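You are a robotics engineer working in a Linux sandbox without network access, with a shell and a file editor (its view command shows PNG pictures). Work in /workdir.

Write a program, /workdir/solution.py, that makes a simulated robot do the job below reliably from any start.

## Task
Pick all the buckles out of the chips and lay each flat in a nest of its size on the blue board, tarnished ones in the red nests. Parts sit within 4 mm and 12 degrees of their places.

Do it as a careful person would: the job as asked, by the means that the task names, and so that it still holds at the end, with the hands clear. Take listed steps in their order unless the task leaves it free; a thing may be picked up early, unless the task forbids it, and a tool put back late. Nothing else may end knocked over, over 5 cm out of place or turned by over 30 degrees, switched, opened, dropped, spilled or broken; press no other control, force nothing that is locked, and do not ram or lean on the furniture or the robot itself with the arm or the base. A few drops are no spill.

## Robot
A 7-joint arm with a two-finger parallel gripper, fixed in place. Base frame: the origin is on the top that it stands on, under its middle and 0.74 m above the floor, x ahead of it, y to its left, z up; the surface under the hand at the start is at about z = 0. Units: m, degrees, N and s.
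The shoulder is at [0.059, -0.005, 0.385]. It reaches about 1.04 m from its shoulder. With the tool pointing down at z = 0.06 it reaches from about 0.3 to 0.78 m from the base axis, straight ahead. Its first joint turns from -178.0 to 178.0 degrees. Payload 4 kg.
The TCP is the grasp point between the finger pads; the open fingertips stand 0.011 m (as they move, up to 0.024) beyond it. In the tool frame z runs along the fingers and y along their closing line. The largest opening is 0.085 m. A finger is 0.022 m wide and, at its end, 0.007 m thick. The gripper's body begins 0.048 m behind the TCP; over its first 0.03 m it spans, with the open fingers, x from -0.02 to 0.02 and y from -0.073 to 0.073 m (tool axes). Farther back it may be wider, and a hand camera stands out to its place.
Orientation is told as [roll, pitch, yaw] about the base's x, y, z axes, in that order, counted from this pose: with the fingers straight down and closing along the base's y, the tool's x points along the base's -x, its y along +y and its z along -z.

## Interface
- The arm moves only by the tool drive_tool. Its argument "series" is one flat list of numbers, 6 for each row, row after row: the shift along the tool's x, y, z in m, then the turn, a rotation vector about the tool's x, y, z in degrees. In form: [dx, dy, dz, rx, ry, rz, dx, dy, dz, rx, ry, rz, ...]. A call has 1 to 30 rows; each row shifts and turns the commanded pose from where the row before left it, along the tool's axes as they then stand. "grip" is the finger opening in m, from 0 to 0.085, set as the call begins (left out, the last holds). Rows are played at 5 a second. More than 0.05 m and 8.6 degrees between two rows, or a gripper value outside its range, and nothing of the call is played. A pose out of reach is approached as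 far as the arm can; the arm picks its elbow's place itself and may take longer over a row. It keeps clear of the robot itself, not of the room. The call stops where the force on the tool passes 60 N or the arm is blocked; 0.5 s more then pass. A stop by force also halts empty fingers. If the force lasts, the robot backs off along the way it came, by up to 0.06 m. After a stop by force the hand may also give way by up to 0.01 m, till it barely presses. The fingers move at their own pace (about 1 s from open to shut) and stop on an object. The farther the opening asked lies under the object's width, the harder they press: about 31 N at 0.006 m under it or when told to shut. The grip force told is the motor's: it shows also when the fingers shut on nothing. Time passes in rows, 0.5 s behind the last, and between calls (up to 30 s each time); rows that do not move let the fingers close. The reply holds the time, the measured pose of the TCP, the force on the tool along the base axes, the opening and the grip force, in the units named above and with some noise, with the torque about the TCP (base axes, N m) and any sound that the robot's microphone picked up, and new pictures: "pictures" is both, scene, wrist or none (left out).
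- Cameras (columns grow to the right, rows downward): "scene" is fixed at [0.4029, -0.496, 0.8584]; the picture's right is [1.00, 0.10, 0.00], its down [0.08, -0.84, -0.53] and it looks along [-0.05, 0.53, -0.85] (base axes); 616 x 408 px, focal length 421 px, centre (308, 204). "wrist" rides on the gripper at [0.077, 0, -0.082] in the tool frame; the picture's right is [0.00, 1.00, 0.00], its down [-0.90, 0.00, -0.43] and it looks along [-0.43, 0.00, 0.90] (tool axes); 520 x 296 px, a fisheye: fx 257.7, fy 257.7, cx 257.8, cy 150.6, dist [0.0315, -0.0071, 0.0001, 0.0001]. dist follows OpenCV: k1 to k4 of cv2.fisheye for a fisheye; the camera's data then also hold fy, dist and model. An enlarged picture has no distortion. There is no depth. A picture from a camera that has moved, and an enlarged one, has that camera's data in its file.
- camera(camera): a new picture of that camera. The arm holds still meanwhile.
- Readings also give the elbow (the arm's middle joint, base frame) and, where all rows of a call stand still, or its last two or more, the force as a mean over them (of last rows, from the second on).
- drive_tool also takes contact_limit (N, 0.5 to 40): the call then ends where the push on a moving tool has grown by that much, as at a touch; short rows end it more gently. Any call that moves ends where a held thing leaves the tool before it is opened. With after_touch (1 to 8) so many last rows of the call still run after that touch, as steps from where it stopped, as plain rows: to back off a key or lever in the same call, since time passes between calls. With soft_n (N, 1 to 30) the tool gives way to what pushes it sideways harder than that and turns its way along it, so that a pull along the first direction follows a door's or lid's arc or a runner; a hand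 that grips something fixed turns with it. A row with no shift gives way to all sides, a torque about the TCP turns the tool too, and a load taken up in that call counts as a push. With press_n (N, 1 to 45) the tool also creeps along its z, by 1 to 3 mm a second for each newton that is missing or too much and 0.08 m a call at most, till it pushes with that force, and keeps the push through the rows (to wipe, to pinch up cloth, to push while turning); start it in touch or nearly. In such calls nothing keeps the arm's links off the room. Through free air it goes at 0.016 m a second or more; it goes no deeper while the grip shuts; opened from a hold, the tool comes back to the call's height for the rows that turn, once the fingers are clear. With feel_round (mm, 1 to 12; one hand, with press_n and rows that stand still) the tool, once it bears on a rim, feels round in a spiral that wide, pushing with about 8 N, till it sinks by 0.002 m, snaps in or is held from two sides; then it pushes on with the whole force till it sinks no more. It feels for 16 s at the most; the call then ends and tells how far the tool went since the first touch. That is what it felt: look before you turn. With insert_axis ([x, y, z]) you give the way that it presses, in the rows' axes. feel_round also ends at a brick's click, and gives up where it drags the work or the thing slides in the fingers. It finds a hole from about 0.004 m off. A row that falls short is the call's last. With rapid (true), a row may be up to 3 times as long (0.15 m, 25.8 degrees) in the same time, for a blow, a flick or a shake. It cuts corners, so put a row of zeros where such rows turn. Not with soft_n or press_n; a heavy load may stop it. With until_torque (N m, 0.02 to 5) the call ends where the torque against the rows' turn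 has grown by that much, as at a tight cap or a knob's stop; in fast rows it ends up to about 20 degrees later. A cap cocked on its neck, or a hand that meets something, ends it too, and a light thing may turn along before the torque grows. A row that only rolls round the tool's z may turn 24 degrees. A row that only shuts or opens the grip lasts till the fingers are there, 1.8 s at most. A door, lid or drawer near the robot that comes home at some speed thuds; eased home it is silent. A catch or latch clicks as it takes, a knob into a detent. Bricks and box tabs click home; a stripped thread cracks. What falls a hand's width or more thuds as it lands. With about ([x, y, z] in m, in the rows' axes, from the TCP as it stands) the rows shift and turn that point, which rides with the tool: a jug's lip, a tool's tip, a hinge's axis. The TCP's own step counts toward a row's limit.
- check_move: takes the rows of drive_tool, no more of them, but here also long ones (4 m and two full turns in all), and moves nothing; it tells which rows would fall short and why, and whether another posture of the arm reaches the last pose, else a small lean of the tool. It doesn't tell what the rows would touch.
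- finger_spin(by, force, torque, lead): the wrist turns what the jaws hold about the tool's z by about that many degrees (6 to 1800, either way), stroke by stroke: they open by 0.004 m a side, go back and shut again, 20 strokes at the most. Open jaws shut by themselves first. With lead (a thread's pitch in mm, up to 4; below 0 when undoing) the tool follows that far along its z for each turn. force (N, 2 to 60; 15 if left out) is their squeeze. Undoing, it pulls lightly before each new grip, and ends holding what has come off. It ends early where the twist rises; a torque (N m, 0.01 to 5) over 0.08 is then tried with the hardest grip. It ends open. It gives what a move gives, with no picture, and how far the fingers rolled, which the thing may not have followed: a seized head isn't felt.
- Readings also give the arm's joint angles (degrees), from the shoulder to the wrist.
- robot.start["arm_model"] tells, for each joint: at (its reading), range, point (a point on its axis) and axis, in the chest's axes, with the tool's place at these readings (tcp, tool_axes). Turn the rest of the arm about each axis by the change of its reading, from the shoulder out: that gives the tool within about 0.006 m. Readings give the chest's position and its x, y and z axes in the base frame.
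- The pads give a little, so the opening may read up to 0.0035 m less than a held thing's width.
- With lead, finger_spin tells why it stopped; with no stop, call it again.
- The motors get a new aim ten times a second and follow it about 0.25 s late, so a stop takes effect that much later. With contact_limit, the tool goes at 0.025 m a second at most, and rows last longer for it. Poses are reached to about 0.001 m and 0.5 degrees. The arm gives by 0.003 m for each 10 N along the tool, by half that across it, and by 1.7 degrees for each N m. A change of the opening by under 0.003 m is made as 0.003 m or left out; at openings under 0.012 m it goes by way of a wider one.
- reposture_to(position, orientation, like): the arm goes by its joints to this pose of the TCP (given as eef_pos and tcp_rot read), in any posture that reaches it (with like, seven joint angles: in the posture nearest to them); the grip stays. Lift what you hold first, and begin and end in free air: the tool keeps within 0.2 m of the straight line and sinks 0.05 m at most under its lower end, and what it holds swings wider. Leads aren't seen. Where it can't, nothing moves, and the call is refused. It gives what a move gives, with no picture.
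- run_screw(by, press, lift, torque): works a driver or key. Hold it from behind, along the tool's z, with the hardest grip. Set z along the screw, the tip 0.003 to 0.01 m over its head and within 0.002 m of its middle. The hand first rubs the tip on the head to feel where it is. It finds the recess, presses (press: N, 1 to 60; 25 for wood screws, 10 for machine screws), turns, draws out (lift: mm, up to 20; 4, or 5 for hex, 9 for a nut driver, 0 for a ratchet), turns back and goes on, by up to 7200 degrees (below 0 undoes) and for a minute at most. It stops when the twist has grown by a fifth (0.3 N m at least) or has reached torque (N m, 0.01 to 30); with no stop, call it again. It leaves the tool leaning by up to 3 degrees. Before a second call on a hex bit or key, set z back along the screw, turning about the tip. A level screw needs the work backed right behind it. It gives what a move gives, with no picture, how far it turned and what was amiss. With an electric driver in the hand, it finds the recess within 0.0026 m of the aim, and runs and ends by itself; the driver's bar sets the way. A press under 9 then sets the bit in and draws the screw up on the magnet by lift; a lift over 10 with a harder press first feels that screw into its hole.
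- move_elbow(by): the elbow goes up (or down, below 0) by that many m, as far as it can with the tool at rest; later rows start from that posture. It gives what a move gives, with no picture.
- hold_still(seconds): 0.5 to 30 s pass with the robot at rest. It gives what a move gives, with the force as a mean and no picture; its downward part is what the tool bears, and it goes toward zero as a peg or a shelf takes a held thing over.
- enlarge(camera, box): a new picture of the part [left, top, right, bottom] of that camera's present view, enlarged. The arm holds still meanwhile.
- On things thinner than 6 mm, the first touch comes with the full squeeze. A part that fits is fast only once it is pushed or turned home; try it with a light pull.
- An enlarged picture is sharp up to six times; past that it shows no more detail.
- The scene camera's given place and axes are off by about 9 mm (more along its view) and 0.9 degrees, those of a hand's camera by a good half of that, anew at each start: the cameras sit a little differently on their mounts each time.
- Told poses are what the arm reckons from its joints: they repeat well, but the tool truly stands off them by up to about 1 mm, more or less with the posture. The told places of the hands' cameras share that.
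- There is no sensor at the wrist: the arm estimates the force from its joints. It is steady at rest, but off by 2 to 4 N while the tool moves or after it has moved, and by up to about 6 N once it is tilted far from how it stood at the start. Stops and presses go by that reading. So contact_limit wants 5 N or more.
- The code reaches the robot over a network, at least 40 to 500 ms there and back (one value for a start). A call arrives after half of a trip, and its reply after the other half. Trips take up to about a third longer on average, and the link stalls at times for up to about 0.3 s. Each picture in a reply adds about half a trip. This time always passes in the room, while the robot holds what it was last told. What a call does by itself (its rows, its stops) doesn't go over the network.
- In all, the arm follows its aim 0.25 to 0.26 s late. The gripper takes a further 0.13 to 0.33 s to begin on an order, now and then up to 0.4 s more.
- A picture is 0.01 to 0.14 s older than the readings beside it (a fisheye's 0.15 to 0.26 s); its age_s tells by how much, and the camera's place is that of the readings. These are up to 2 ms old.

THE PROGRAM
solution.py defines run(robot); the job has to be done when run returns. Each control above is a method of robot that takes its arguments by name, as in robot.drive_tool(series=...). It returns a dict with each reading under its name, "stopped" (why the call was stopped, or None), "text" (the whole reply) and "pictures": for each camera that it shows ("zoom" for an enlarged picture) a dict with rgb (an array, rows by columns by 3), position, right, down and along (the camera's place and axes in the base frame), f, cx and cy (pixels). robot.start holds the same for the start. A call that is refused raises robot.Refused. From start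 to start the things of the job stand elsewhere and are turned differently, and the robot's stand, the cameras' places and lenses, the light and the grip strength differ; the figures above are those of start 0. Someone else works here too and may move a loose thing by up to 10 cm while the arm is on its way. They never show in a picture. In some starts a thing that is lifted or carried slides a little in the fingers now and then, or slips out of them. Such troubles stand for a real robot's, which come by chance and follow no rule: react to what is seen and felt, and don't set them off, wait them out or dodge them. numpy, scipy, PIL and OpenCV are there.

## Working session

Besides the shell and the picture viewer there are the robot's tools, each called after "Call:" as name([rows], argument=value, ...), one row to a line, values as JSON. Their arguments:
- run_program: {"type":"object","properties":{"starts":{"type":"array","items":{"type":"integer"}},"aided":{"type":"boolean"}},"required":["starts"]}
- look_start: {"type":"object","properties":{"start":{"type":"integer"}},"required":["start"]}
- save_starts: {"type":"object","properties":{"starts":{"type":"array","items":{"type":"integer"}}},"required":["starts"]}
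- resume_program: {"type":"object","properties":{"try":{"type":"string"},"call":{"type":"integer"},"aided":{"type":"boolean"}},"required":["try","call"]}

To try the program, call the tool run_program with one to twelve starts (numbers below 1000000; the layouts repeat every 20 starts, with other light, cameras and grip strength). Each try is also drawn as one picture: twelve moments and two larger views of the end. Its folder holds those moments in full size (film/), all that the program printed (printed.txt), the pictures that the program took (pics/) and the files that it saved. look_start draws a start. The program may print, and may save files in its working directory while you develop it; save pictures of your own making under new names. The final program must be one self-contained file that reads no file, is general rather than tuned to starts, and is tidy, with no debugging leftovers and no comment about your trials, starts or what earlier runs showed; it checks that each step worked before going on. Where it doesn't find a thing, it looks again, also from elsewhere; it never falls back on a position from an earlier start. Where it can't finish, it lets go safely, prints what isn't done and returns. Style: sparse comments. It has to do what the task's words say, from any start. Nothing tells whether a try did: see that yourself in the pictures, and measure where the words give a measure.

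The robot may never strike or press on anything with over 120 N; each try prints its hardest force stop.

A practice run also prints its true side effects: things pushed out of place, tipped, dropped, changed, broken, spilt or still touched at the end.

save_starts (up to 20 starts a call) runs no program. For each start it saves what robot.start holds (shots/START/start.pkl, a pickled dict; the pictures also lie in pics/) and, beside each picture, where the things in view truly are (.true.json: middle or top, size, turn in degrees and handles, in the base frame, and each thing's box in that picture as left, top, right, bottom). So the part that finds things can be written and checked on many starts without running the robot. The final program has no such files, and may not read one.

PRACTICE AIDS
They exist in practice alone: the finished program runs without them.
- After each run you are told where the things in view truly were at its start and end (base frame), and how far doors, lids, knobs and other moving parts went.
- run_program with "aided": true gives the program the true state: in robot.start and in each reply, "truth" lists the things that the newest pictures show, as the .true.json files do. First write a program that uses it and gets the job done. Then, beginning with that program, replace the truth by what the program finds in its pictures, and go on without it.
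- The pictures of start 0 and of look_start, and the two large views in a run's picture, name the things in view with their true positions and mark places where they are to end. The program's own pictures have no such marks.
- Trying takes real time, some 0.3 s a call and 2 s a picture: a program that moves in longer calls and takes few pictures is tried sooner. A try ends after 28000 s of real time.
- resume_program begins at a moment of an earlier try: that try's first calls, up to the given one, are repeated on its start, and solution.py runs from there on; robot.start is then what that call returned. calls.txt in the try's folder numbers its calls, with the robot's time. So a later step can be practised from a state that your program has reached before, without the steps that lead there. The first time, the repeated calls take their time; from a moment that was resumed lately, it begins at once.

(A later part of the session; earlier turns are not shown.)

```bash
cd /workdir && cat x_exp.py && cat src/a_geometry.py src/b_robot.py
```

```text
LIMIT = 1500
def lead_of(job, seat, pose):
    pts = seat.local(pose(Hand.at(0).tips)); low = pts[pts[:, 2] < pts[:, 2].min() + 0.0004]
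    return (np.r_[low[:, 0].mean(), low[:, 1].min(), pts[:, 2].min() + 0.02] / MM).round(1)
def run(robot):
    job = Job(robot); job.find_kit(); arm, room = job.arm, job.room
    D = room.board.pose.p[0] < 0.1
    tips = Hand.at(0).tips
    def at(seat, skew, lean, y, z, x=0):
        R = aimed(room.board.pose.yaw + 90 + skew, lean); points = tips @ R.T; lowest = points[:, 2].min()
        d = -seat.R[:, 1]; low = points[points[:, 2] < lowest + 0.4 * MM]; lead = low[low @ d > (low @ d).max() - 0.6 * MM].mean(0)
        return Pose(np.r_[seat((x * MM, y * MM, 0))[:2], z * MM] - (lead[0], lead[1], lowest), R)
    def go(tag, seat, pose, step=0.002, **k):
        st = arm.move(pose, step, rest=2, **k)
        note('P', tag, 'aim', lead_of(job, seat, pose), 'got', lead_of(job, seat, arm.pose), 'F', (np.array(arm.reply['force']) @ seat.R).round(1), 'gap', round(room.body_gap(arm.pose, 0) / MM, 1), (st or '')[:100])
        return st
    plans = {0: [(0, 64), (0, 58), (-5, 61), (10, 64)], 1: [(15, 66), (15, 61), (25, 63), (5, 64)]} if D else {0: [(20, 58), (0, 60), (10, 55)], 1: [(-45, 63), (-45, 57), (-30, 60), (30, 65)]}
    for i in (0, 1):
        seat = room.board.pose @ room.board.nests[i].seat
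        for n, (skew, lean) in enumerate(plans[i]):
            try:
                home = at(seat, skew, lean, 75, 45)
                if not arm.reach([((home, [at(seat, skew, lean, 40, 27)], 0), True)]): note('P unreachable', i, skew, lean); continue
                note('P ==== nest', i, 'skew', skew, 'lean', lean)
                P = lambda y, z: at(seat, skew, lean, y, z)
                go('free', seat, P(42, 27), 0.008)
                if n == 0:
                    for y, z in ((42, 26), (42, 27), (42, 27.6), (42, 28.2), (42, 28.8), (38, 28.8), (38, 26), (42, 26)): go('small', seat, P(y, z))
                    for z in (22.5, 23.5, 24.1, 24.7, 25.3):
                        go('back', seat, P(40, 27)); go('down', seat, P(40, z)); go('push', seat, P(28, z)); go('off', seat, P(36, z))
                    go('back', seat, P(36, 28)); go('over', seat, P(31, 28)); go('touch', seat, P(31, 22.5), MM); go('up', seat, P(31, 27))
                for y in (30, 26, 22, 20, 18, 16, 14, 12):
                    st = go('in', seat, P(y, 26.5), 0.001, contact_limit=6)
                    if st or np.linalg.norm(arm.pose.p - arm.aim.p) > 0.0018: break
                go('out', seat, P(45, 27), 0.006); arm.move(home, 0.012)
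            except Setback as s: note('P SETBACK', s)
"""Picks the buckles out of the chips and lays each in a nest of its size on the blue board."""
import contextlib
import copy
import itertools

import cv2
import numpy as np
from scipy import fft
from scipy.optimize import least_squares
from scipy.spatial.transform import Rotation

MM = 0.001
UP = np.array([0.0, 0.0, 1.0])
DOWN = np.diag([-1.0, 1.0, -1.0])


# ---------------------------------------------------------------- geometry

def turn(vector):
    return cv2.Rodrigues(np.asarray(vector, float))[0]


def turn_vector(R):
    return Rotation.from_matrix(R).as_rotvec()


def about(axis, degrees):
    return turn(np.eye(3)['xyz'.index(axis)] * np.radians(degrees))


def unit(v):
    return v / (np.linalg.norm(v, axis=-1, keepdims=True) + 1e-12)


def bearing(v):
    return np.degrees(np.arctan2(v[1], v[0]))


def wrap(degrees):
    return (degrees + 180) % 360 - 180


def apart(a, b):
    return np.hypot(a[0] - b[0], a[1] - b[1])


def swing(a, b):
    """The rotation vector of the shortest turn from direction a to direction b."""
    axis = np.cross(a, b)
    return unit(axis) * np.arctan2(np.linalg.norm(axis), a @ b)


def aimed(heading, lean=0.0):
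    """Tool axes with the camera looking along the heading and the wrist leaning that way."""
    return about('z', heading) @ DOWN @ about('y', lean)


class Pose:
    def __init__(self, p=(0, 0, 0), R=np.eye(3)):
        self.p, self.R = np.array(p, float), R

    def __matmul__(self, other):
        return Pose(self(other.p), self.R @ other.R)

    def __call__(self, points):
        return np.asarray(points) @ self.R.T + self.p

    def local(self, points):
        return (np.asarray(points) - self.p) @ self.R

    def inverse(self):
        return Pose(-self.p @ self.R, self.R.T)

    def shifted(self, by):
        return Pose(self.p + by, self.R)

    def at_height(self, z):
        return Pose((self.p[0], self.p[1], z), self.R)

    def nudged(self, by):
        return self @ Pose(by[:3], turn(by[3:6]))

    @property
    def yaw(self):
        return bearing((turn(swing(self.R[:, 2], UP)) @ self.R)[:, 0])

    @property
    def tilt(self):
        return np.degrees(np.arccos(np.clip(self.R[2, 2], -1, 1)))


def box(xs, ys, zs):
    return np.sort([xs, ys, zs], axis=1).T


def box_gap(points, corners):
    d = np.maximum(corners[0] - points, points - corners[1])
    return np.linalg.norm(np.maximum(d, 0), axis=-1) + np.minimum(d.max(-1), 0)


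def box_points(corners, step):
    axes = [np.linspace(a, b, 2 + int((b - a) / step)) for a, b in corners.T]
    grid = np.stack(np.meshgrid(*axes), -1).reshape(-1, 3)
    return grid[box_gap(grid, corners) > -1e-9]


def hidden(eye, points, boxes):
    """Which of the points lie behind one of the boxes."""
    slope = 1 / (eye - points + 1e-12)
    result = np.zeros(len(points), bool)
    for low, high in boxes:
        a, b = (low + 0.15 * MM - points) * slope, (high - 0.15 * MM - points) * slope
        enter, leave = np.minimum(a, b).max(1), np.maximum(a, b).min(1)
        result |= (leave > enter) & (leave > 0) & (enter < 1)
    return result


def rounded(half_width, y0, y1, r0, r1, step):
    """Points round a rounded rectangle, with their outward normals."""
    corners = [(half_width - r1, y1 - r1, r1), (r1 - half_width, y1 - r1, r1),
               (r0 - half_width, y0 + r0, r0), (half_width - r0, y0 + r0, r0)]
    points, normals = [], []
    for i, (x, y, r) in enumerate(corners):
        count = max(1, round(r * np.pi / 2 / step))
        for angle in (i + (np.arange(count) + 0.5) / count) * np.pi / 2:
            normals.append(np.array([np.cos(angle), np.sin(angle)]))
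            points.append((x, y) + r * normals[-1])
        normal = np.array([np.cos((i + 1) * np.pi / 2), np.sin((i + 1) * np.pi / 2)])
        x2, y2, r2 = corners[(i + 1) % 4]
        a, b = (x, y) + r * normal, (x2, y2) + r2 * normal
        count = round(np.linalg.norm(b - a) / step)
        for share in (np.arange(count) + 0.5) / max(count, 1):
            normals.append(normal)
            points.append(a + share * (b - a))
    return np.array(points), np.array(normals)


# ---------------------------------------------------------------- the robot's own shape

SHOULDER = np.array([0.06, 0.0, 0.385])
UPPER_ARM, FOREARM, WRIST_TO_TCP = 0.421, 0.314, 0.31
BASE_PLATE = box((-0.08, 0.12), (-0.13, 0.22), (0.0685, 0.10))
BASE_POSTS = [((0.0, 0.0), 0.115, 0.0, 0.07), ((0.06, 0.0), 0.06, 0.1, 0.45),
              ((-0.058, 0.175), 0.034, 0.1, 1.2), ((-0.058, 0.175), 0.045, 0.1, 0.108)]
CAMERA = Pose((0.0768, 0.0, -0.0814), about('y', -25.5) @ about('z', 90))
WIDE_OPEN = 0.085
PAD = 0.011


def fingertip(opening):
    """How far the fingertips stand beyond the TCP."""
    return 0.011 + 0.05715 * (np.sqrt(1 - (opening / 0.1143 - 0.0924) ** 2) - 0.759)


def hand_boxes(opening):
    tip, inner, links = fingertip(opening), opening / 2, 0.052 + opening / 4
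    boxes = [box((-PAD, PAD), (s * inner, s * (inner + 0.0075)), (tip - 0.038, tip)) for s in (-1, 1)]
    boxes += [box((-0.0135, 0.0135), (s * inner, s * (inner + 0.02)), (-0.04, tip - 0.036)) for s in (-1, 1)]
    return boxes + [box((-0.0175, 0.0175), (-links, links), (-0.057, -0.036)),
                    box((-0.0195, 0.0195), (-links, links), (-0.10, -0.057)),
                    box((-0.035, 0.035), (-0.035, 0.035), (-0.16, -0.10)),
                    box((0.058, 0.096), (-0.016, 0.016), (-0.10, -0.066)),
                    box((0.03, 0.08), (-0.05, 0.05), (-0.165, -0.14)),
                    box((-0.052, -0.033), (-0.017, 0.017), (-0.117, -0.08))]


class Hand:
    """The hand and wrist as points with radii, in the tool frame."""
    shapes = {}

    def __init__(self, opening):
        boxes = hand_boxes(opening)
        self.fingers = np.vstack([box_points(b, 0.004) for b in boxes[:2]])
        ends = np.vstack([box_points(b, 1.5 * MM) for b in boxes[:2]])
        self.tips = ends[ends[:, 2] > fingertip(opening) - 0.013]
        self.soles = ends[ends[:, 2] > fingertip(opening) - 1e-6][::3]
        body = np.vstack([box_points(b, 0.008) for b in boxes[2:]])
        wrist = [(0, 0, z) for z in np.arange(-0.19, -0.33, -0.02)]
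        self.body = np.vstack([body, wrist])
        self.radii = np.r_[np.zeros(len(body)), np.full(len(wrist), 0.048)]

    @classmethod
    def at(cls, opening):
        key = round(opening / MM)
        if key not in cls.shapes:
            cls.shapes[key] = cls(key * MM)
        return cls.shapes[key]


def wrist_of(tool):
    return tool.p - WRIST_TO_TCP * tool.R[:, 2]


def high_elbow(tool):
    """The highest place of the elbow, from the shoulder."""
    arm = wrist_of(tool) - SHOULDER
    span = np.linalg.norm(arm)
    along = min((UPPER_ARM ** 2 - FOREARM ** 2 + span ** 2) / (2 * span), UPPER_ARM)
    return unit(arm) * along + unit(UP - arm * arm[2] / span ** 2) * np.sqrt(UPPER_ARM ** 2 - along ** 2)


def within_reach(tool):
    """Whether the arm gets there without folding its wrist too far or tipping back over its shoulder."""
    arm, elbow = wrist_of(tool) - SHOULDER, high_elbow(tool)
    return (0.256 < np.linalg.norm(arm) < 0.715 and np.hypot(*arm[:2]) > 0.17 and elbow[:2] @ unit(arm[:2]) > 0.06
            and unit(arm - elbow) @ tool.R[:, 2] > np.cos(np.radians(108)))


def base_gap(points):
    gap = box_gap(points, BASE_PLATE)
    for centre, radius, bottom, top in BASE_POSTS:
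        beside = np.linalg.norm(points[:, :2] - centre, axis=1) - radius
        gap = np.minimum(gap, np.maximum.reduce([beside, bottom - points[:, 2], points[:, 2] - top]))
    return gap


def lean_and_heading(R):
    lean = swing(-UP, R[:, 2])
    return lean, bearing(-(turn(-lean) @ R)[:, 0])


def azimuth(tool):
    return bearing(wrist_of(tool) - SHOULDER)


def winding(tool):
    """The hand's heading against the arm's; the last joint ends where it passes 0 or 360."""
    return (lean_and_heading(tool.R)[1] - azimuth(tool)) % 360


def between(a, b, step, degrees, twist=None):
    """Evenly spaced poses from a to b, the heading changing by twist on the way."""
    (lean_a, heading_a), (lean_b, heading_b) = lean_and_heading(a.R), lean_and_heading(b.R)
    if twist is None:
        twist = wrap(heading_b - heading_a)
    angle = np.hypot(twist, np.degrees(np.linalg.norm(lean_b - lean_a))) * 1.05
    count = max(1, int(np.ceil(max(np.linalg.norm(b.p - a.p) / step, angle / degrees))))
    return [Pose(a.p + s * (b.p - a.p), turn(lean_a + s * (lean_b - lean_a)) @ aimed(heading_a + s * twist))
            for s in np.arange(1, count + 1) / count]


def way_between(a, b, step=0.035, degrees=8):
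    """The poses from one stop to another, each given as a pose and its winding."""
    return between(a[0], b[0], step, degrees, b[1] - a[1] + wrap(azimuth(b[0]) - azimuth(a[0])))


def stops_between(a, b, count, spread, random):
    """Stops drawn round the way from a to b, the smallest detours first."""
    leans, stops = [lean_and_heading(stop[0].R)[0] for stop in (a, b)], []
    for share in random.uniform(-0.3, 1.3, count):
        along, leaning, wound = np.clip(share + random.normal(0, (0, 0.3, 0.3)), 0, 1)
        place = a[0].p + along * (b[0].p - a[0].p) + spread * (random.normal(size=3) + 0.7 * UP)
        lean = turn((leans[0] + leaning * (leans[1] - leans[0])) * min(random.uniform(0, 1.5), 1))
        wound = a[1] + wound * (b[1] - a[1])
        stops.append((Pose(place, lean @ aimed(wound + azimuth(Pose(place, lean @ DOWN)))), wound))
    return sorted(stops, key=lambda stop: effort(a, stop) + effort(stop, b))


def effort(a, b):
    return np.linalg.norm(np.r_[a[0].p - b[0].p, 0.3 * (a[0].R[:, 2] - b[0].R[:, 2]), (a[1] - b[1]) / 500])


def rows_along(start, path):
    steps = [a.inverse() @ b for a, b in zip([start] + path, path)]
    return [[float(x) for x in np.r_[s.p, np.degrees(turn_vector(s.R))]] for s in steps]
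```

```bash
cd /workdir && cat src/f_arm.py src/g_grip.py
```

```text
# ---------------------------------------------------------------- moving and looking

class Setback(Exception):
    """A step did not work; the job can go on from a new look."""


class Arm:
    def __init__(self, robot, room):
        self.robot, self.room = robot, room
        self.reply = robot.start
        self.aim = self.pose
        self.mount, self.gains = np.zeros(6), np.ones(3)
        self.held, self.held_width = None, 0.0
        self.way_back = []
        self.random = np.random.default_rng(0)
        self.wound = 180 + self.reply['joint angles'][6]
        self.track_winding()

    @property
    def pose(self):
        R = Rotation.from_euler('xyz', self.reply['tcp_rot'], degrees=True).as_matrix()
        return Pose(self.reply['eef_pos'], R @ DOWN)

    @property
    def tip(self):
        return self.pose((0, 0, fingertip(self.opening)))

    @property
    def opening(self):
        return float(np.clip(self.reply['width'], 0, WIDE_OPEN))

    @property
    def lost(self):
        return self.held is not None and self.opening < self.held_width - 3.5 * MM

    def track_winding(self, path=()):
        for pose in [*path, self.pose]:
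            self.wound += wrap(winding(pose) - self.wound)

    def follow(self, path, rest=0, grip=None, **options):
        """Drives through the poses; returns why it stopped short, if it did."""
        if grip is not None:
            options['grip'] = float(np.clip(grip, 0, WIDE_OPEN))
        rows = rows_along(self.aim, path) + [[0.0] * 6] * rest
        for i in range(0, len(rows), 30):
            try:
                self.reply = self.robot.drive_tool(series=sum(rows[i:i + 30], []), **options)
            except self.robot.Refused as refusal:
                raise Setback(refusal)
            options.pop('grip', None)
            done = path[i:i + 30]
            self.aim = self.pose if self.reply['stopped'] else [self.aim, *done][-1]
            stopped = self.reply['stopped'] or ('the buckle has slipped out' if self.lost else None)
            if stopped and done:
                misses = [np.linalg.norm(p.p - self.pose.p) + 0.1 * np.linalg.norm(p.R - self.pose.R) for p in done]
                done = done[:int(np.argmin(misses))]
            self.track_winding(done)
            note('    at', self.pose.p.round(4), self.reply['tcp_rot'], 'h', round(self.wound), 'q', np.round(self.reply['joint angles']).astype(int), 'F', self.reply['force'], 'w', self.reply['width'], self.reply['grip_force'], 'e', ((self.pose.p - self.aim.p) / MM).round(1), (stopped or '')[:140])  # DEV
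            if stopped:
                return stopped
        return None

    def move(self, goal, step=0.03, **options):
        return self.follow(between(self.aim, goal, step, 6), **options)

    def move_through(self, stops, step=0.012, **options):
        return self.follow([p for a, b in zip([self.aim, *stops], stops) for p in between(a, b, step, 6)], **options)

    def back_out(self):
        """Leaves a narrow place by the way noted for it."""
        if self.way_back:
            self.insist(self.move_through(self.way_back))
            self.way_back = []

    def settle(self, goal, step=0.01, tolerance=0.4 * MM, **options):
        for _ in range(3):
            miss = self.pose.inverse() @ goal
            if np.linalg.norm(miss.p) < tolerance and np.linalg.norm(turn_vector(miss.R)) < 0.006:
                break
            stopped = self.move(goal, step, rest=1, **options)
            if stopped:
                return stopped
        return None

    def skim(self, first, last):
        """Slides from one pose to the other as low as the first, and a little higher each time that it meets a wall."""
        back, height = unit((first.p - last.p) * (1, 1, 0)), first.p[2]
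        if self.move(first, MM, rest=1, contact_limit=6):
            height = self.pose.p[2] + 0.5 * MM
        while height < last.p[2] + MM and self.move(last.at_height(height), 0.002, rest=1, contact_limit=7):
            note('    climb', round((height - last.p[2]) / MM + 1, 1), 'left', round((self.pose.p - last.p) @ back / MM, 1))  # DEV
            height += 0.8 * MM
            self.move(Pose(self.pose.p + 0.002 * back, last.R).at_height(height), rest=1)

    def grip(self, opening):
        return self.follow([], rest=2, grip=opening)

    def can_follow(self, path):
        """Asks the controller; long paths are thinned to the rows that it takes."""
        keep = np.unique(np.linspace(0, len(path) - 1, min(len(path), 30)).round().astype(int))
        try:
            reply = self.robot.check_move(series=sum(rows_along(self.aim, [path[i] for i in keep]), []))
        except self.robot.Refused:
            return False
        if reply.get('would fall short'): note('    check:', str(reply['would fall short'])[:160])  # DEV
        return not reply.get('would fall short')

    def routes(self, goal, end, opening):
        """Free ways to the goal that end with this winding: straight, or through stops that grow from both ends."""
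        load = self.held.pose(self.held.shape.rim[::4]) if self.held else np.zeros((0, 3))
        first, last = (self.aim, self.wound), (goal, end)
        margins = [(pose.p, self.room.clearance(pose, opening, load) - MM) for pose in (self.pose, goal)]

        def free(pose):
            margin = min(0.012, *(gap + 0.1 * np.linalg.norm(pose.p - place) for place, gap in margins))
            return within_reach(pose) and self.room.clearance(pose, opening, load) > margin

        def linked(a, b):
            poses = way_between(a, b, 0.018, 4)[:-1]
            return all(map(free, poses[2::4] + poses[::4] + poses[1::2]))

        def reaching(tree, stop):
            near = tree[:1] + sorted(tree[1:], key=lambda branch: effort(branch[-1], stop))[:2]
            return next((branch for branch in near if linked(branch[-1], stop)), None)

        if linked(first, last):
            yield way_between(first, last)
        heads, tails = [[first]], [[last]]
        for spread in (0.02, 0.04, 0.06, 0.09, 0.12):
            for stop in filter(lambda stop: free(stop[0]), stops_between(first, last, 40, spread, self.random)):
                head, tail = reaching(heads, stop), reaching(tails, stop)
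                if head and tail:
                    stops = [*head, stop, *tail[::-1]]
                    yield [pose for a, b in zip(stops, stops[1:]) for pose in way_between(a, b)]
                elif head or tail:
                    (heads if head else tails).append([*(head or tail), stop])

    def route(self, goal, then=(), opening=None):
        """A way to the goal from which the arm can go on through the further poses, or None."""
        onward = [p for a, b in zip([goal, *then], then) for p in between(a, b, 0.03, 8)]
        ends = [end for end in winding(goal) + np.array([-360, 0, 360]) if -25 < end < 400]
        for end in sorted(ends, key=lambda end: abs(end - self.wound) + 8 * max(0, 25 - end) + 5 * max(0, end - 365)):
            for path in itertools.islice(self.routes(goal, end, self.opening if opening is None else opening), 2):
                if self.can_follow(path + onward):
                    return path
        return None

    def drive(self, path, rest, grip):
        """Follows a route in stages and lifts the elbow where it sags, so that the forearm keeps off the card."""
        sheet = self.room.sheet
        while path:
            close = sheet.gap(np.array([wrist_of(pose) for pose in path[:12]])) < 0.1 if sheet else [False]
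            count = max(3, np.argmax(close)) if any(close) else 12
            stopped = self.follow(path[:count], rest * (count >= len(path)), grip)
            if stopped:
                return stopped
            path, grip = path[count:], None
            sag = (SHOULDER + high_elbow(self.pose))[2] - self.reply['elbow'][2]
            if sag > (0.02 if any(close) else 0.18):
                with contextlib.suppress(self.robot.Refused):
                    self.reply = self.robot.move_elbow(by=float(min(sag, 0.3)))
                note('    elbow', round(sag, 3), 'to', round((SHOULDER + high_elbow(self.pose))[2] - self.reply['elbow'][2], 3), np.round(self.reply['joint angles']).astype(int), self.reply['t'], self.reply['stopped'])  # DEV
        return None

    def travel(self, goal, then=(), grip=None):
        """Goes to the goal if there is a way."""
        path = self.route(goal, then, grip)
        if path:
            self.insist(self.drive(path, 1, grip))
        return bool(path)

    def reach(self, options):
        """Of pairs of a journey and its purpose, makes the first journey that has a way, if need be from the plain posture."""
        tried = []
        for journey, purpose in options:
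            if self.travel(*journey):
                return purpose
            tried.append((journey, purpose))
        if tried:
            self.straighten()
        return next((purpose for journey, purpose in tried if self.travel(*journey)), None)

    @property
    def flipped(self):
        joints = self.reply['joint angles']
        return joints[1] < 0 or abs(joints[2]) > 110 or abs(joints[4]) > 90

    def straighten(self):
        """Takes the plain posture again, high over the tray."""
        joints = self.reply['joint angles']  # DEV
        place, heading = self.room.tray.pose((0, -0.03, 0.27)), lean_and_heading(self.pose.R)[1]
        if any(self.travel(Pose(place, aimed(heading + turn_by))) for turn_by in (0, 90, -90)):
            side = float(bearing(place - SHOULDER))
            with contextlib.suppress(self.robot.Refused):
                self.reply = self.robot.reposture_to(position=place.tolist(), orientation=[0, 0, wrap(side + 180)],
                                                     like=[side, 20, 0, 110, 0, 50, 0])
                self.aim, self.wound = self.pose, 180
            self.track_winding()
        note('STRAIGHTEN', np.round(joints), np.round(self.reply['joint angles']), self.reply['stopped'])  # DEV

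    @staticmethod
    def insist(stopped):
        if stopped:
            raise Setback(stopped)

    def view_of(self, reply, name):
        self.shot = reply  # DEV
        return View(reply['pictures'][name], self.pose, self.opening, self.mount, self.gains)

    def wide_view(self):
        return self.view_of(self.robot.camera(camera='wrist'), 'wrist')

    def close_view(self, point, radius):
        """An enlarged wrist picture of a ball round the point."""
        lens = View(self.robot.start['pictures']['wrist'])
        camera = self.pose @ CAMERA
        half = int(np.clip(lens.f * np.arctan(radius / np.linalg.norm(point - camera.p)), 44, lens.size[1] // 2))
        x, y = np.clip(lens.project(point, camera), half, lens.size - half).astype(int).tolist()
        return self.view_of(self.robot.enlarge(camera='wrist', box=[x - half, y - half, x + half, y + half]), 'zoom')

    def viewpoints(self, point, distance, heading=None, slant=0.0):
        """Tool poses that show the point above the fingers; slant is the wished angle from straight down."""
        heading = lean_and_heading(self.pose.R)[1] if heading is None else heading
        sight = CAMERA.R @ about('x', 10)[:, 2]
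        options = sorted((abs(change) + 3 * abs(extra) + 200 * (scale - 1), change, extra, scale)
                         for change in range(-180, 180, 15) for extra in (0, -10, 10, 20, 30, 45, 60, -20, -30)
                         for scale in (1, 1.25, 1.6))
        for _, change, extra, scale in options:
            R = aimed(heading + change, 15.5 - slant - extra)
            tool = Pose(point - R @ (CAMERA.p + sight * distance * scale), R)
            if (within_reach(tool) and 10 < winding(tool) and self.room.clearance(tool, WIDE_OPEN) > 0.015
                    and not hidden(tool(CAMERA.p), point + 0.02 * np.r_[np.eye(3)[:2], -np.eye(3)[:2]], [BASE_PLATE]).any()):
                yield tool

    def face(self, point, distance, heading=None, slant=0.0):
        for tool in itertools.islice(self.viewpoints(point, distance, heading, slant), 0, 40, 4):
            path = self.route(tool, opening=WIDE_OPEN)
            if path and not self.drive(path, 2, WIDE_OPEN):
                return
        raise Setback('no place to look from')

    def look_at(self, point, distance, radius, heading=None, slant=0.0):
        self.face(point, distance, heading, slant)
        return self.close_view(point, radius)


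# ---------------------------------------------------------------- grips

PLAY = 0.006
SQUEEZE = 0.007
SHORTFALLS = np.array([0, 5, 8, 11, 14, 23, 26, 29, 36, 40, 44]) * MM


class Grip:
    """Where the hand stands in a buckle's frame.

    The fingers close across the heading; their deepest point lies along it from the middle, and sink lower."""

    def __init__(self, size, heading, lean, along, sink):
        rim, R = SHAPES[size].rim, aimed(heading, lean)
        self.size, self.heading, self.lean, self.along, self.sink = size, heading, lean, along, sink
        across = rim @ R[:, 1]
        self.width = np.ptp(across) + 0.25 * MM
        tip = fingertip(self.width)
        deepest = about('z', heading) @ (along, 0, -sink) + R[:, 1] * (across.max() + across.min()) / 2
        self.tool = Pose(deepest - R @ (-PAD * np.clip(lean / 25, -1, 1), 0, tip), R)
        local = self.tool.local(rim)
        depth = np.minimum(PAD - abs(local[:, 0]), tip - local[:, 2])
        sides = [across > across.max() - 0.2 * MM, across < across.min() + 0.2 * MM]
        self.bite = min(depth[side].max() for side in sides)
        self.span = min((depth[side] > 0.2 * MM).sum() for side in sides) * 0.9 * SHAPES[size].scale

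    @property
    def weakness(self):
        return (max(0, 3.5 - self.bite / MM) + 0.25 * max(0, 8 - self.span / MM)
                + (abs(self.along) / SIZES[self.size][1] * 3) ** 2)

    def __repr__(self):  # DEV
        return f'<grip h {self.heading:.0f} lean {self.lean:.0f} along {self.along / MM:.1f} sink {self.sink / MM:.1f} bite {self.bite / MM:.1f} span {self.span / MM:.1f}>'  # DEV


def ways_out(room, tool, openings):
    """Poses through which the hand gets from just above the board into free air, the farthest first."""
    beyond = BASE_PLATE[1, :2] - tool.p[:2]
    for back in (UP, -tool.R[:, 2], unit(-tool.R[:, 2] * (1, 1, 0)), np.eye(3)[beyond.argmin()]):
        for reach in (0.04, 0.025):
            way = [tool.shifted(reach * back + 0.01 * UP), tool.shifted(reach * back), tool.shifted(reach / 3 * back)]
            if all(room.admits(pose, *openings) for pose in way):
                return way[:2]
    return None


class Placement:
    """How a hand that holds a buckle so brings it to a nest, or short of it where the base plate is in the way."""

    def __init__(self, room, nest, hold, width, short=0.0):
        self.nest, self.short, self.way = nest, short, None
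        seated = room.board.pose @ nest.seat @ Pose((0, short, 0)) @ hold.inverse()
        openings = (width, width + PLAY)
        tips = seated(np.vstack([Hand.at(opening).tips for opening in openings]))
        self.clear = max(WALL_TOP - tips[:, 2].min(), WALL_TOP - REST) + 1.2 * MM
        self.drop = max(room.rise(tips), (WALL_TOP - REST) * (short > 0), 0) + 0.4 * MM
        near, release = seated.shifted(self.clear * UP), seated.shifted(self.drop * UP)
        if room.admits(near, width) and room.admits(release, *openings):
            out = ways_out(room, near, openings)
            if out:
                self.way = [*out, near, release]
                tightest = min(room.body_gap(tool, width + PLAY) for tool in self.way)
                self.cost = (self.drop / 0.003 + (short > 0) * 5 + (short > 0.032) * 1 + short / 0.008
                             + max(0, 0.006 - tightest) / MM)


def best_placement_in(room, nest, hold, width):
    """The cheapest placement, or None. Only small buckles are laid short: they bridge the walls."""
    options = []
    for short in SHORTFALLS if nest.size == 'small' else [0]:
        placement = Placement(room, nest, hold, width, short)
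        options += [placement] * bool(placement.way)
        if options and (len(options) == 3 or options[0].cost < 7):
            break
    return min(options, key=lambda option: option.cost, default=None)


def diagonals(size):
    rim = SHAPES[size].upper[:, :2]
    spans = rim[:, None] - rim[None]
    longest = spans.reshape(-1, 2)[np.linalg.norm(spans, axis=2).argmax()]
    return [sign * bearing(longest) + side for sign in (1, -1) for side in (90, -90)]


def table_grips(size):
    """The grips that can be taken of a buckle on the table, the firmest first."""
    half, sink = SIZES[size][1] / 2, SIZES[size][2] / 2
    grips = [Grip(size, heading, lean, along * half, sink) for heading in (90, 270, 0, 180)
             for lean in (0, 35, 40, 44, 47, 50, 54, 58, 62) for along in np.arange(-0.375, 0.55, 0.125)]
    grips += [Grip(size, heading + off, lean, 0, sink) for heading in diagonals(size) for off in (-4, 0, 4)
              for lean in range(39, 64, 4)]
    return sorted((grip for grip in grips if grip.bite > 1.1 * MM), key=lambda grip: grip.weakness)


def nest_grips(room, nest):
    """The table grips with which a buckle gets to the nest, the best first, with their costs."""
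    if nest.grips is None:
        options = []
        for grip in table_grips(nest.size):
            if len(options) > 5 and grip.weakness > min(cost for cost, _ in options) + 1:
                break
            placement = best_placement_in(room, nest, grip.tool.inverse(), grip.width)
            if placement:
                options.append((grip.weakness + placement.cost + max(0, grip.lean - 50) / 10, grip))
        nest.grips = sorted(options, key=lambda option: option[0])[:12]
        note('grips for', nest.kind, (nest.place[:2] / MM).round(), [(round(c, 1), g) for c, g in nest.grips[:1]])  # DEV
    return nest.grips


def pick_grips(room, buckle, views, others):
    """The grips for a buckle wherever it lies, the best first, each with the tool's pose and the chips in its way."""
    frame, size, options = buckle.frame, buckle.size, []
    unseen = 0.25 * room.tray.holds(frame.p)
    for heading in (90, 270, 0, 180):
        down = -frame.R[2] @ about('z', heading)
        upright = np.degrees(np.arctan2(-down[0], -down[2]))
        for extra, along, sink in itertools.product((0, 15, 30, 45), np.arange(-0.75, 0.8, 0.125), (0, MM, 2.5 * MM)):
            grip = Grip(size, heading, upright + extra, along * SIZES[size][1] / 2, SIZES[size][2] / 2 + sink)
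            tool = frame @ grip.tool
            if grip.bite < 1.1 * MM or not within_reach(tool):
                continue
            hand = Hand.at(grip.width + PLAY)
            soles = tool(hand.soles)
            rise = room.rise(tool(hand.tips))
            if rise > 1.2 * MM:
                continue
            seen = colour_map(views, 'chip', np.c_[soles[:, :2], np.maximum(soles[:, 2], 0.012)][None])[0][0]
            chips = ((unseen + seen) * np.maximum(CHIP_TOP - soles[:, 2], 0)).mean() / MM
            crowded = sum(box_gap(other.pose.local(soles), np.outer((-0.5, 0.5), SIZES[other.size]) - [[0, 0, 0.01], [0, 0, 0]]).min() < MM
                          for other in others if apart(other.pose.p, frame.p) < 0.08)
            cost = (grip.weakness + 0.7 * chips + 4 * crowded + extra / 20 + 4 * abs(tool.R[2, 1])
                    + 1.5 * (heading % 180 == 0) + 0.3 * (heading == 270) + 0.3 * abs(along))
            options.append((cost, grip, tool.shifted(max(rise - 0.3 * MM, 0) * UP), chips))
    return [option[1:] for option in sorted(options, key=lambda option: option[0])]


def approach(tool):
    """The direction nearest to straight up that runs along the pads."""
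    return unit(UP - tool.R[:, 1] * tool.R[2, 1])


def flat_lean(hold):
    """The lean of the hand at which a buckle held so lies level."""
    return np.degrees(np.arctan2(hold.R[0, 2], -hold.R[2, 2]))


def shove_ways(room, start, end):
    """Poses that bring the shut fingertips' leading edge from the start to the end, as square to that line as can be."""
    direction, tips = unit((end - start) * (1, 1, 0)), Hand.at(0).tips
    choices = itertools.product(range(-60, 61, 5), (40, 45, 50, 55, 58, 61, 63, 65, 66, 67))
    ways = []
    for skew, lean in choices:
        R = aimed(room.board.pose.yaw + 90 + skew, lean)
        points = tips @ R.T
        lowest = points[:, 2].min()
        low = points[points[:, 2] < lowest + 1.5 * MM]
        lead = low[low @ direction > (low @ direction).max() - 0.6 * MM].mean(0)
        first, last = (Pose(point - (lead[0], lead[1], lowest), R) for point in (start, end))
        if room.admits(last, 0) and room.admits(first, 0):
            tightest = min(room.body_gap(pose, 0) for pose in (first, last))
            ways.append((abs(skew) + abs(lean - 50) / 3 + 4 * max(0, 6 - tightest / MM), len(ways), first, last))
    for _, _, first, last in sorted(ways):
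        above = first.at_height(last.p[2] + 0.002)
        out = ways_out(room, above, (0,))
        if out:
            yield [*out, above, first, last]


def resting(short):
    """How a small buckle lies that is so far short of its seat: on the walls, tipped in, or seated."""
    if short > 0.019:
        return Pose((0, short, 0.006))
    return Pose((0, short, 0.004), about('x', 15)) if short > 0.003 else Pose()
```

```bash
cd /workdir && cat src/h_job.py | head -330
```

```text
# ---------------------------------------------------------------- the job

KINDS = ('large', 'medium', 'small', 'tarnished')
STATIONS = [(x, y) for y in (-0.23, -0.27) for x in (0.40, 0.47, 0.33, 0.54)]
MOST_TRIES, MOST_SHOVES, MOST_STEPS = 16, 8, 250
HIGHEST_DROP = 0.011


class Job:
    def __init__(self, robot):
        self.room = Room()
        self.arm = Arm(robot, self.room)
        self.loose = []
        self.littered, self.steps = False, 0

    def open_nests(self, kind=None):
        return [nest for nest in self.room.board.nests if not nest.buckle and kind in (None, nest.kind)]

    def free_nests(self, kind):
        """The open nests that no loose buckle lies on."""
        board = self.room.board
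        return [nest for nest in self.open_nests(kind) if not any(
            (np.abs(board.pose.local(b.pose(b.shape.rim))[:, :2] - nest.place[:2]) < nest.half - MM).all(1).any()
            for b in self.loose)]

    def on_table(self, buckle):
        return self.room.ground(buckle.pose.p[None])[0] == 0

    def has_to_wait(self, buckle):
        """Whether no nest is free for a buckle that is in nobody's way."""
        return not self.free_nests(buckle.kind) and self.room.board.height(buckle.pose.p[None])[0] == 0

    # -------- finding things

    def find_kit(self):
        arm, room = self.arm, self.room
        scene = View(arm.robot.start['pictures']['scene'])
        room.tray = Tray.find([scene])
        arm.insist(arm.move(arm.pose.at_height(max(0.34, arm.pose.p[2]))))
        places = [room.tray.pose((0, -0.02, 0.32))] if room.tray else []
        views = []
        for place in places + [about('z', angle) @ (0.45, 0, 0.34) for angle in (0, 30, -30, -60)]:
            for heading in (240, 180, 130):
                if arm.travel(Pose(place, aimed(bearing(place - SHOULDER) + heading)), grip=WIDE_OPEN):
                    views.append(arm.wide_view())
            room.tray, room.board = Tray.find(views), Board.find(views + [scene])
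            if room.tray and room.board:
                room.sheet = Sheet(room.board)
                arm.gains = room.tray.gains(views)
                if self.calibrate():
                    room.tray.align(views, (0.005, 0.002))
                    return
            room.board = None
        raise Setback('the tray and the board were not found')

    def calibrate(self):
        arm, board = self.arm, self.room.board
        views = [arm.look_at(board.pose((*place, SEAT)), 0.24, 0.105, board.pose.yaw + heading, slant)
                 for heading, place, slant in ((180, (0.06, 0.0), 15), (270, (0.0, 0.05), 0),
                                               (90, (-0.03, 0.05), 0), (0, (0.07, 0.05), 15))]
        if not board.calibrate(views, arm.mount):
            return False
        self.room.sheet = Sheet(board)
        views = []
        for x in (0.0, 0.25):
            arm.face(board.pose((x, 0.17, 0.03)), 0.42, board.pose.yaw + 90, 30)
            views.append(arm.wide_view())
        self.room.sheet.align(views)
        note('sheet', board.pose.local(self.room.sheet.foot.p).round(3), round(wrap(self.room.sheet.foot.yaw - board.pose.yaw), 1))  # DEV
        return True

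    def scan(self, centre, heading=None, slant=0.0, least=0.25):
        """Looks round the centre and adds the buckles there to the loose ones; tells whether any was new."""
        room, centre = self.room, np.array([*centre[:2], 0.0])
        centre[2] = 0.017 if room.ground(centre[None])[0] else 0.003
        try:
            view = self.arm.look_at(centre, 0.34, 0.1, heading, slant)
        except Setback:
            return False
        seated = [nest.buckle for nest in room.board.nests if nest.buckle]

        def is_new(buckle):
            place = buckle.pose.p
            needed = least if room.tray.holds(place) else 0.42 + 0.16 * any(apart(b.pose.p, place) < 0.04 for b in seated)
            return (buckle.score > needed and room.sheet.gap(np.linspace(place, view.pose.p)).min() > 0.004
                    and not any(b.size == buckle.size and apart(b.pose.p, place) < 0.008 for b in self.loose + seated))

        sizes = sorted({nest.size for nest in self.open_nests()})
        found = list(filter(is_new, search(view, centre, 0.085, sizes, places=14)))
        for buckle in found:
            buckle.clean = self.steps == 0
        self.loose = distinct(self.loose + found)
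        return any(buckle in self.loose for buckle in found)

    def scan_round(self, point):
        """Looks for a buckle that has left this place."""
        for shift in ((0, 0), (1, 1), (1, -1), (-1, 1), (-1, -1)):
            if self.scan(point[:2] + 0.075 * np.array(shift)):
                return

    def survey_tray(self, turn_by=0, slant=0.0, least=0.25):
        tray = self.room.tray.pose
        for x, y in ((-1, 1), (0, 1), (1, 1), (1, -1), (0, -1), (-1, -1)):
            self.scan(tray((0.112 * x, 0.064 * y, 0)), tray.yaw - 90 + turn_by, slant, least)
        note('survey', len(self.loose), *[f'\n   {b}' for b in self.loose])  # DEV

    def survey_table(self):
        """Looks over the board and the table round it and the tray."""
        room = self.room
        places = [room.board.pose((x, y, 0)) for x in np.arange(-0.24, 0.7, 0.16) for y in (0.08, -0.08, -0.24)]
        for place in sorted(places, key=lambda place: apart(place, room.board.pose((0.15, -0.05, 0)))):
            if len(self.loose) < len(self.open_nests()) and not room.tray.holds(place, 0.04) and np.hypot(*place[:2]) > 0.15:
                self.scan(place)

    def rake(self, offset):
        """Draws the shut fingers through the chips, which brings buried buckles up."""
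        arm, tray = self.arm, self.room.tray.pose
        for y in np.arange(-0.09, 0.1, 0.045) + offset:
            first, last = (Pose(tray((x, y, fingertip(0) + 0.008)), aimed(tray.yaw - 90)) for x in (-0.13, 0.13))
            if arm.travel(first.shifted(0.03 * UP), [first, last], grip=0):
                arm.move(first, 0.004, contact_limit=10)
                arm.move(last, 0.005, contact_limit=15)
                arm.insist(arm.move(arm.pose.shifted(0.035 * UP)))

    def look_for_buckles(self, round_number):
        if round_number >= 3:
            self.rake(0.011 * (-1) ** round_number)
        self.survey_tray(-70 * (round_number % 3), 15 * (round_number % 3), 0.2 if round_number else 0.25)
        if round_number in (1, 3):
            self.survey_table()

    def inspect(self, expected):
        """The buckle as close looks find it, with the pictures."""
        arm, size, views = self.arm, expected.size, []
        candidates = [expected.at(pose) for pose in [expected.pose, *expected.guesses]]

        def likelihood(candidate):
            return candidate.score - 0.15 * (expected.clean and candidate.pose.R[:, 1] @ expected.pose.R[:, 1] < 0)

        looks = [(0, 0), (50, 20), (-100, 20)]
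        for turn_by, slant in looks[expected.tries // 3 % 2:][:2]:
            heading = lean_and_heading(arm.pose.R)[1] + turn_by
            views.append(arm.look_at(expected.pose.p, 0.15, 0.75 * SIZES[size][1] + 0.012, heading, slant))
            candidates = [buckle.refit(views) for buckle in candidates]
            if max(buckle.score for buckle in candidates) < 0.75:
                found = search(views[-1], expected.pose.p, 0.018, [size], [size], places=3, choices=3)
                candidates += [expected.at(buckle.pose).refit(views) for buckle in found]
            buckle = max(candidates, key=likelihood)
            note('  seen', buckle, truth(self, buckle.pose.p))  # DEV
            if buckle.score > 0.6:
                break
        buckle.guesses = []
        return buckle, views

    def check_side(self, buckle, views):
        """The buckle with the side up that its arch shows in slanted looks."""
        heading, lead = lean_and_heading(self.arm.pose.R)[1], 0
        heading += wrap(2 * (buckle.frame.yaw - heading)) / 2
        for turn_by in (0, 90):
            views.append(self.arm.look_at(buckle.pose.p, 0.15, 0.75 * SIZES[buckle.size][1] + 0.02, heading + turn_by, 40))
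            up, down = (buckle.at(pose).refit(views[-1:]) for pose in (buckle.frame, buckle.frame @ FLIPPED))
            lead += up.score - down.score
            note('  side', 'up', round(up.score, 2), 'down', round(down.score, 2))  # DEV
            if abs(lead) > 0.1:
                break
        return buckle.at(buckle.frame if lead > -0.02 else buckle.frame @ FLIPPED).refit(views)

    def examine(self, buckle, views):
        """A buckle on the table, with the side that is up and whether it is clear of chips."""
        buckle = self.check_side(buckle, views)
        chips = stray_chips(views[-1], buckle.pose.p, 0.75 * SIZES[buckle.size][1] + 0.03, [buckle])
        self.littered |= bool(chips)
        buckle.clean = (buckle.frame.tilt < 6 and
                        all(apart(chip.p, buckle.pose.p) > 0.65 * SIZES[buckle.size][1] + 0.015 for chip in chips))
        note('  examined', buckle, 'chips', len(chips), 'clean', buckle.clean)  # DEV
        if buckle.clean:
            level = Pose((*buckle.pose.p[:2], SIZES[buckle.size][2] / 2), about('z', buckle.frame.yaw))
            buckle.pose = level if buckle.face_up else level @ FLIPPED
        return buckle

    # -------- moving one buckle

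    def handle(self, expected):
        """Brings a buckle one step on; wherever it ends up it is among the loose ones until it is seen seated."""
        room, board = self.room, self.room.board
        expected.tries += 1
        buckle, views = self.inspect(expected)
        self.loose.remove(expected)
        if buckle.score < (0.2 if room.tray.holds(buckle.pose.p) else 0.35):
            if expected.score > 0.35:
                self.scan_round(expected.pose.p)
            return
        self.loose.append(buckle)
        for nest in self.open_nests(buckle.kind):
            if apart(board.pose(nest.place), buckle.pose.p) > 0.048:
                continue
            lying = (board.seen_in(views[-1], buckle.pose.p) @ nest.seat).inverse() @ buckle.pose
            note('  by nest', (nest.place[:2] / MM).round(), (lying.p / MM).round(1), round(lying.yaw, 1), round(lying.tilt, 1), truth(self, buckle.pose.p, nest))  # DEV
            if np.hypot(*lying.p[:2]) < 4 * MM and abs(lying.p[2]) < 2.5 * MM and lying.tilt < 6 and abs(lying.yaw) < 8:
                if not buckle.clean:
                    self.loose[-1] = buckle = self.check_side(buckle, views)
                if buckle.face_up:
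                    nest.buckle, buckle.clean = buckle, True
                    self.loose.remove(buckle)
                    return
            elif buckle.shoves < MOST_SHOVES and self.shove(buckle, nest, lying):
                return
        if self.on_table(buckle):
            self.loose[-1] = buckle = self.examine(buckle, views)
        if self.has_to_wait(buckle):
            return
        nest = self.pick(buckle, views)
        if not (self.arm.held.clean and buckle.face_up and self.place(nest)):
            self.set_down()

    def target(self, kind):
        """The free nest of that kind that is easiest to reach and has been tried least."""
        nests = [nest for nest in self.free_nests(kind) if nest_grips(self.room, nest)]
        return min(nests, key=lambda nest: (nest.tries // 3, nest.grips[0][0]), default=None)

    def grip_options(self, buckle, views):
        """Grips with their tool poses and the nest that they are meant for, the best first."""
        if self.on_table(buckle) and buckle.clean:
            nest = self.target(buckle.kind)
            if not buckle.face_up:
                grips = [Grip(buckle.size, heading, 62, 0, SIZES[buckle.size][2] / 2) for heading in (90, 270)]
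                yield from ((None, grip, buckle.frame @ grip.tool) for grip in grips)
            elif nest:
                grips = [grip for cost, grip in nest.grips if cost < nest.grips[0][0] + 2]
                skip = nest.tries // 2 % len(grips)
                yield from ((nest, grip, buckle.pose @ grip.tool) for grip in grips[skip:] + grips[:skip])
        others = [other for other in self.loose if other is not buckle]
        options = pick_grips(self.room, buckle, views, others)
        for grip, tool, _ in options[4 * (buckle.misses % 4):][:90:3]:
            yield None, grip, tool

    def pick(self, buckle, views):
        """Lifts the buckle; returns the nest that the grip was chosen for, if any."""
        arm, room = self.arm, self.room
        options = ((nest, grip, tool, tool.shifted(0.035 * approach(tool))) for nest, grip, tool in self.grip_options(buckle, views))
        choice = arm.reach(itertools.islice((
            ((hover, [tool], grip.width + 0.03), (nest, grip, tool, hover)) for nest, grip, tool, hover in options
            if room.admits(tool, grip.width, grip.width + PLAY) and room.admits(hover, grip.width + PLAY)), 15))
        if not choice:
            raise Setback('no grip in reach')
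        nest, grip, tool, hover = choice
        note('  grip', grip, 'for', nest and (nest.place[:2] / MM).round())  # DEV
        view = arm.close_view(buckle.pose.p, 0.75 * SIZES[buckle.size][1] + 0.008)
        again = buckle.refit([view], shift=0.002, depth=0.0005, tilt=0.03)
        note('  again', again)  # DEV
        if again.score < 0.35 * buckle.score:
            raise Setback('the buckle has moved')
        shift = (again.pose.p - buckle.pose.p) * (1, 1, 0)
        tool, lying = tool.shifted(shift), buckle.pose.shifted(shift)
        above = tool.shifted(0.012 * approach(tool))
        arm.way_back = [hover]
        arm.insist(arm.move(above, 0.012, rest=1, grip=grip.width + PLAY))
        arm.settle(above)
        arm.move(tool, 0.003, rest=2, contact_limit=16)
        arm.grip(grip.width - SQUEEZE)
        note('  closed', round(arm.opening / MM, 1), 'of', round(grip.width / MM, 1), 'high', round((arm.pose.p - tool.p) @ approach(tool) / MM, 1))  # DEV
        if abs(arm.opening - grip.width) > 1.6 * MM:
            arm.grip(max(grip.width, arm.opening) + PLAY)
            buckle.misses += 1
            raise Setback('the fingers missed')
        hold, buckle.shoves = arm.pose.inverse() @ lying, 0
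        self.loose.remove(buckle)
        arm.held, arm.held_width = buckle.at(Pose(hold.p * (1, 0, 1), hold.R)), arm.opening
        in_tray = room.tray.holds(lying.p)
        if in_tray and (buckle.misses or buckle.covered > 0.03
                        or tool(Hand.at(grip.width).soles)[:, 2].min() < CHIP_TOP - 0.5 * MM):
            arm.held.clean = False
        arm.back_out()
        if in_tray:
            if not arm.held.clean:
                self.shed()
            self.check_hold(0.15)
        return nest

    def shed(self):
        """Tips the held buckle over the tray, so that chips on it fall back."""
        arm, room = self.arm, self.room
        start, centre = arm.pose, arm.pose(arm.held.pose.p)
        inside = room.tray.pose(room.tray.pose.local(centre).clip((-0.12, -0.08, 0.05), (0.12, 0.08, 0.05)))
        for slope, turn_by in itertools.product((55, -40), (0, 45, -45, 90, -90, 135, -135, 180)):
            R = aimed(lean_and_heading(start.R)[1] + turn_by, np.clip(wrap(2 * flat_lean(arm.held.pose)) / 2 + slope, -40, 60))
            tipped = Pose(inside - R @ arm.held.pose.p, R)
            if (abs(R[2] @ arm.held.pose.R[:, 2]) < 0.8 and room.admits(tipped, arm.opening)
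                    and 10 < winding(tipped) < 350 and arm.travel(tipped)):
                arm.insist(arm.follow([tipped.shifted(s * 0.006 * R[:, 0]) for s in (1, -1, 1, -1, 0)], rest=2))
                return

    def check_hold(self, doubt):
        """Measures where the buckle sits in the fingers; a change has to gain more score than doubt."""
        arm = self.arm
        expected = arm.held.at(arm.pose @ arm.held.pose)
        view = arm.close_view(expected.pose.p + 0.012 * arm.pose.R[:, 2], 0.75 * SIZES[expected.size][1] + 0.016)
        seen = expected.refit([view], depth=0.001)
        if seen.score < 0.7:
            seen = max(seen, find_held(view, expected), key=lambda buckle: buckle.score)
        change = expected.pose.inverse() @ seen.pose  # DEV
        note('  held', seen, 'was', round(expected.judge([view]).score, 2), 'change', (change.p / MM).round(1), np.degrees(turn_vector(change.R)).round(1), truth(self, seen.pose.p))  # DEV
        if seen.score < 0.2:
            raise Setback('no buckle shows in the fingers')
        if seen.score > max(0.3, expected.judge([view]).score + doubt):
            arm.held.pose = arm.pose.inverse() @ seen.pose
        return view

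    def place(self, planned):
        """Lays the held buckle in a nest, or short of it, if the grip allows it."""
        arm, room = self.arm, self.room
        if planned:
            planned.tries += 1
            options = [best_placement_in(room, planned, arm.held.pose, arm.opening)]
        else:
            options = [Placement(room, nest, arm.held.pose, arm.opening) for nest in self.free_nests(arm.held.kind)]
            options = sorted((p for p in options if p.way and p.drop < HIGHEST_DROP), key=lambda p: p.cost)
        placement = arm.reach(((p.way[0], p.way[1:]), p) for p in options if p)
        if placement is None:
            return False
        nest, (free, far, near, _) = placement.nest, placement.way
        nest.tries += not planned
        note('  place', nest.kind, (nest.place[:2] / MM).round(), 'drop', round(placement.drop / MM, 1), 'short', placement.short)  # DEV
        rim = arm.held.pose(arm.held.shape.rim[::4])
        look = next((pose for pose in between(near, far, 0.005, 6) + [free]
                     if not hidden(pose(CAMERA.p), pose(rim), [BASE_PLATE]).any()), free)
        arm.way_back = [far, free]
        arm.insist(arm.move_through([far, look], rest=2))
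        view = self.check_hold(0)
        board = room.board.seen_in(view, room.board.pose(nest.place))
```

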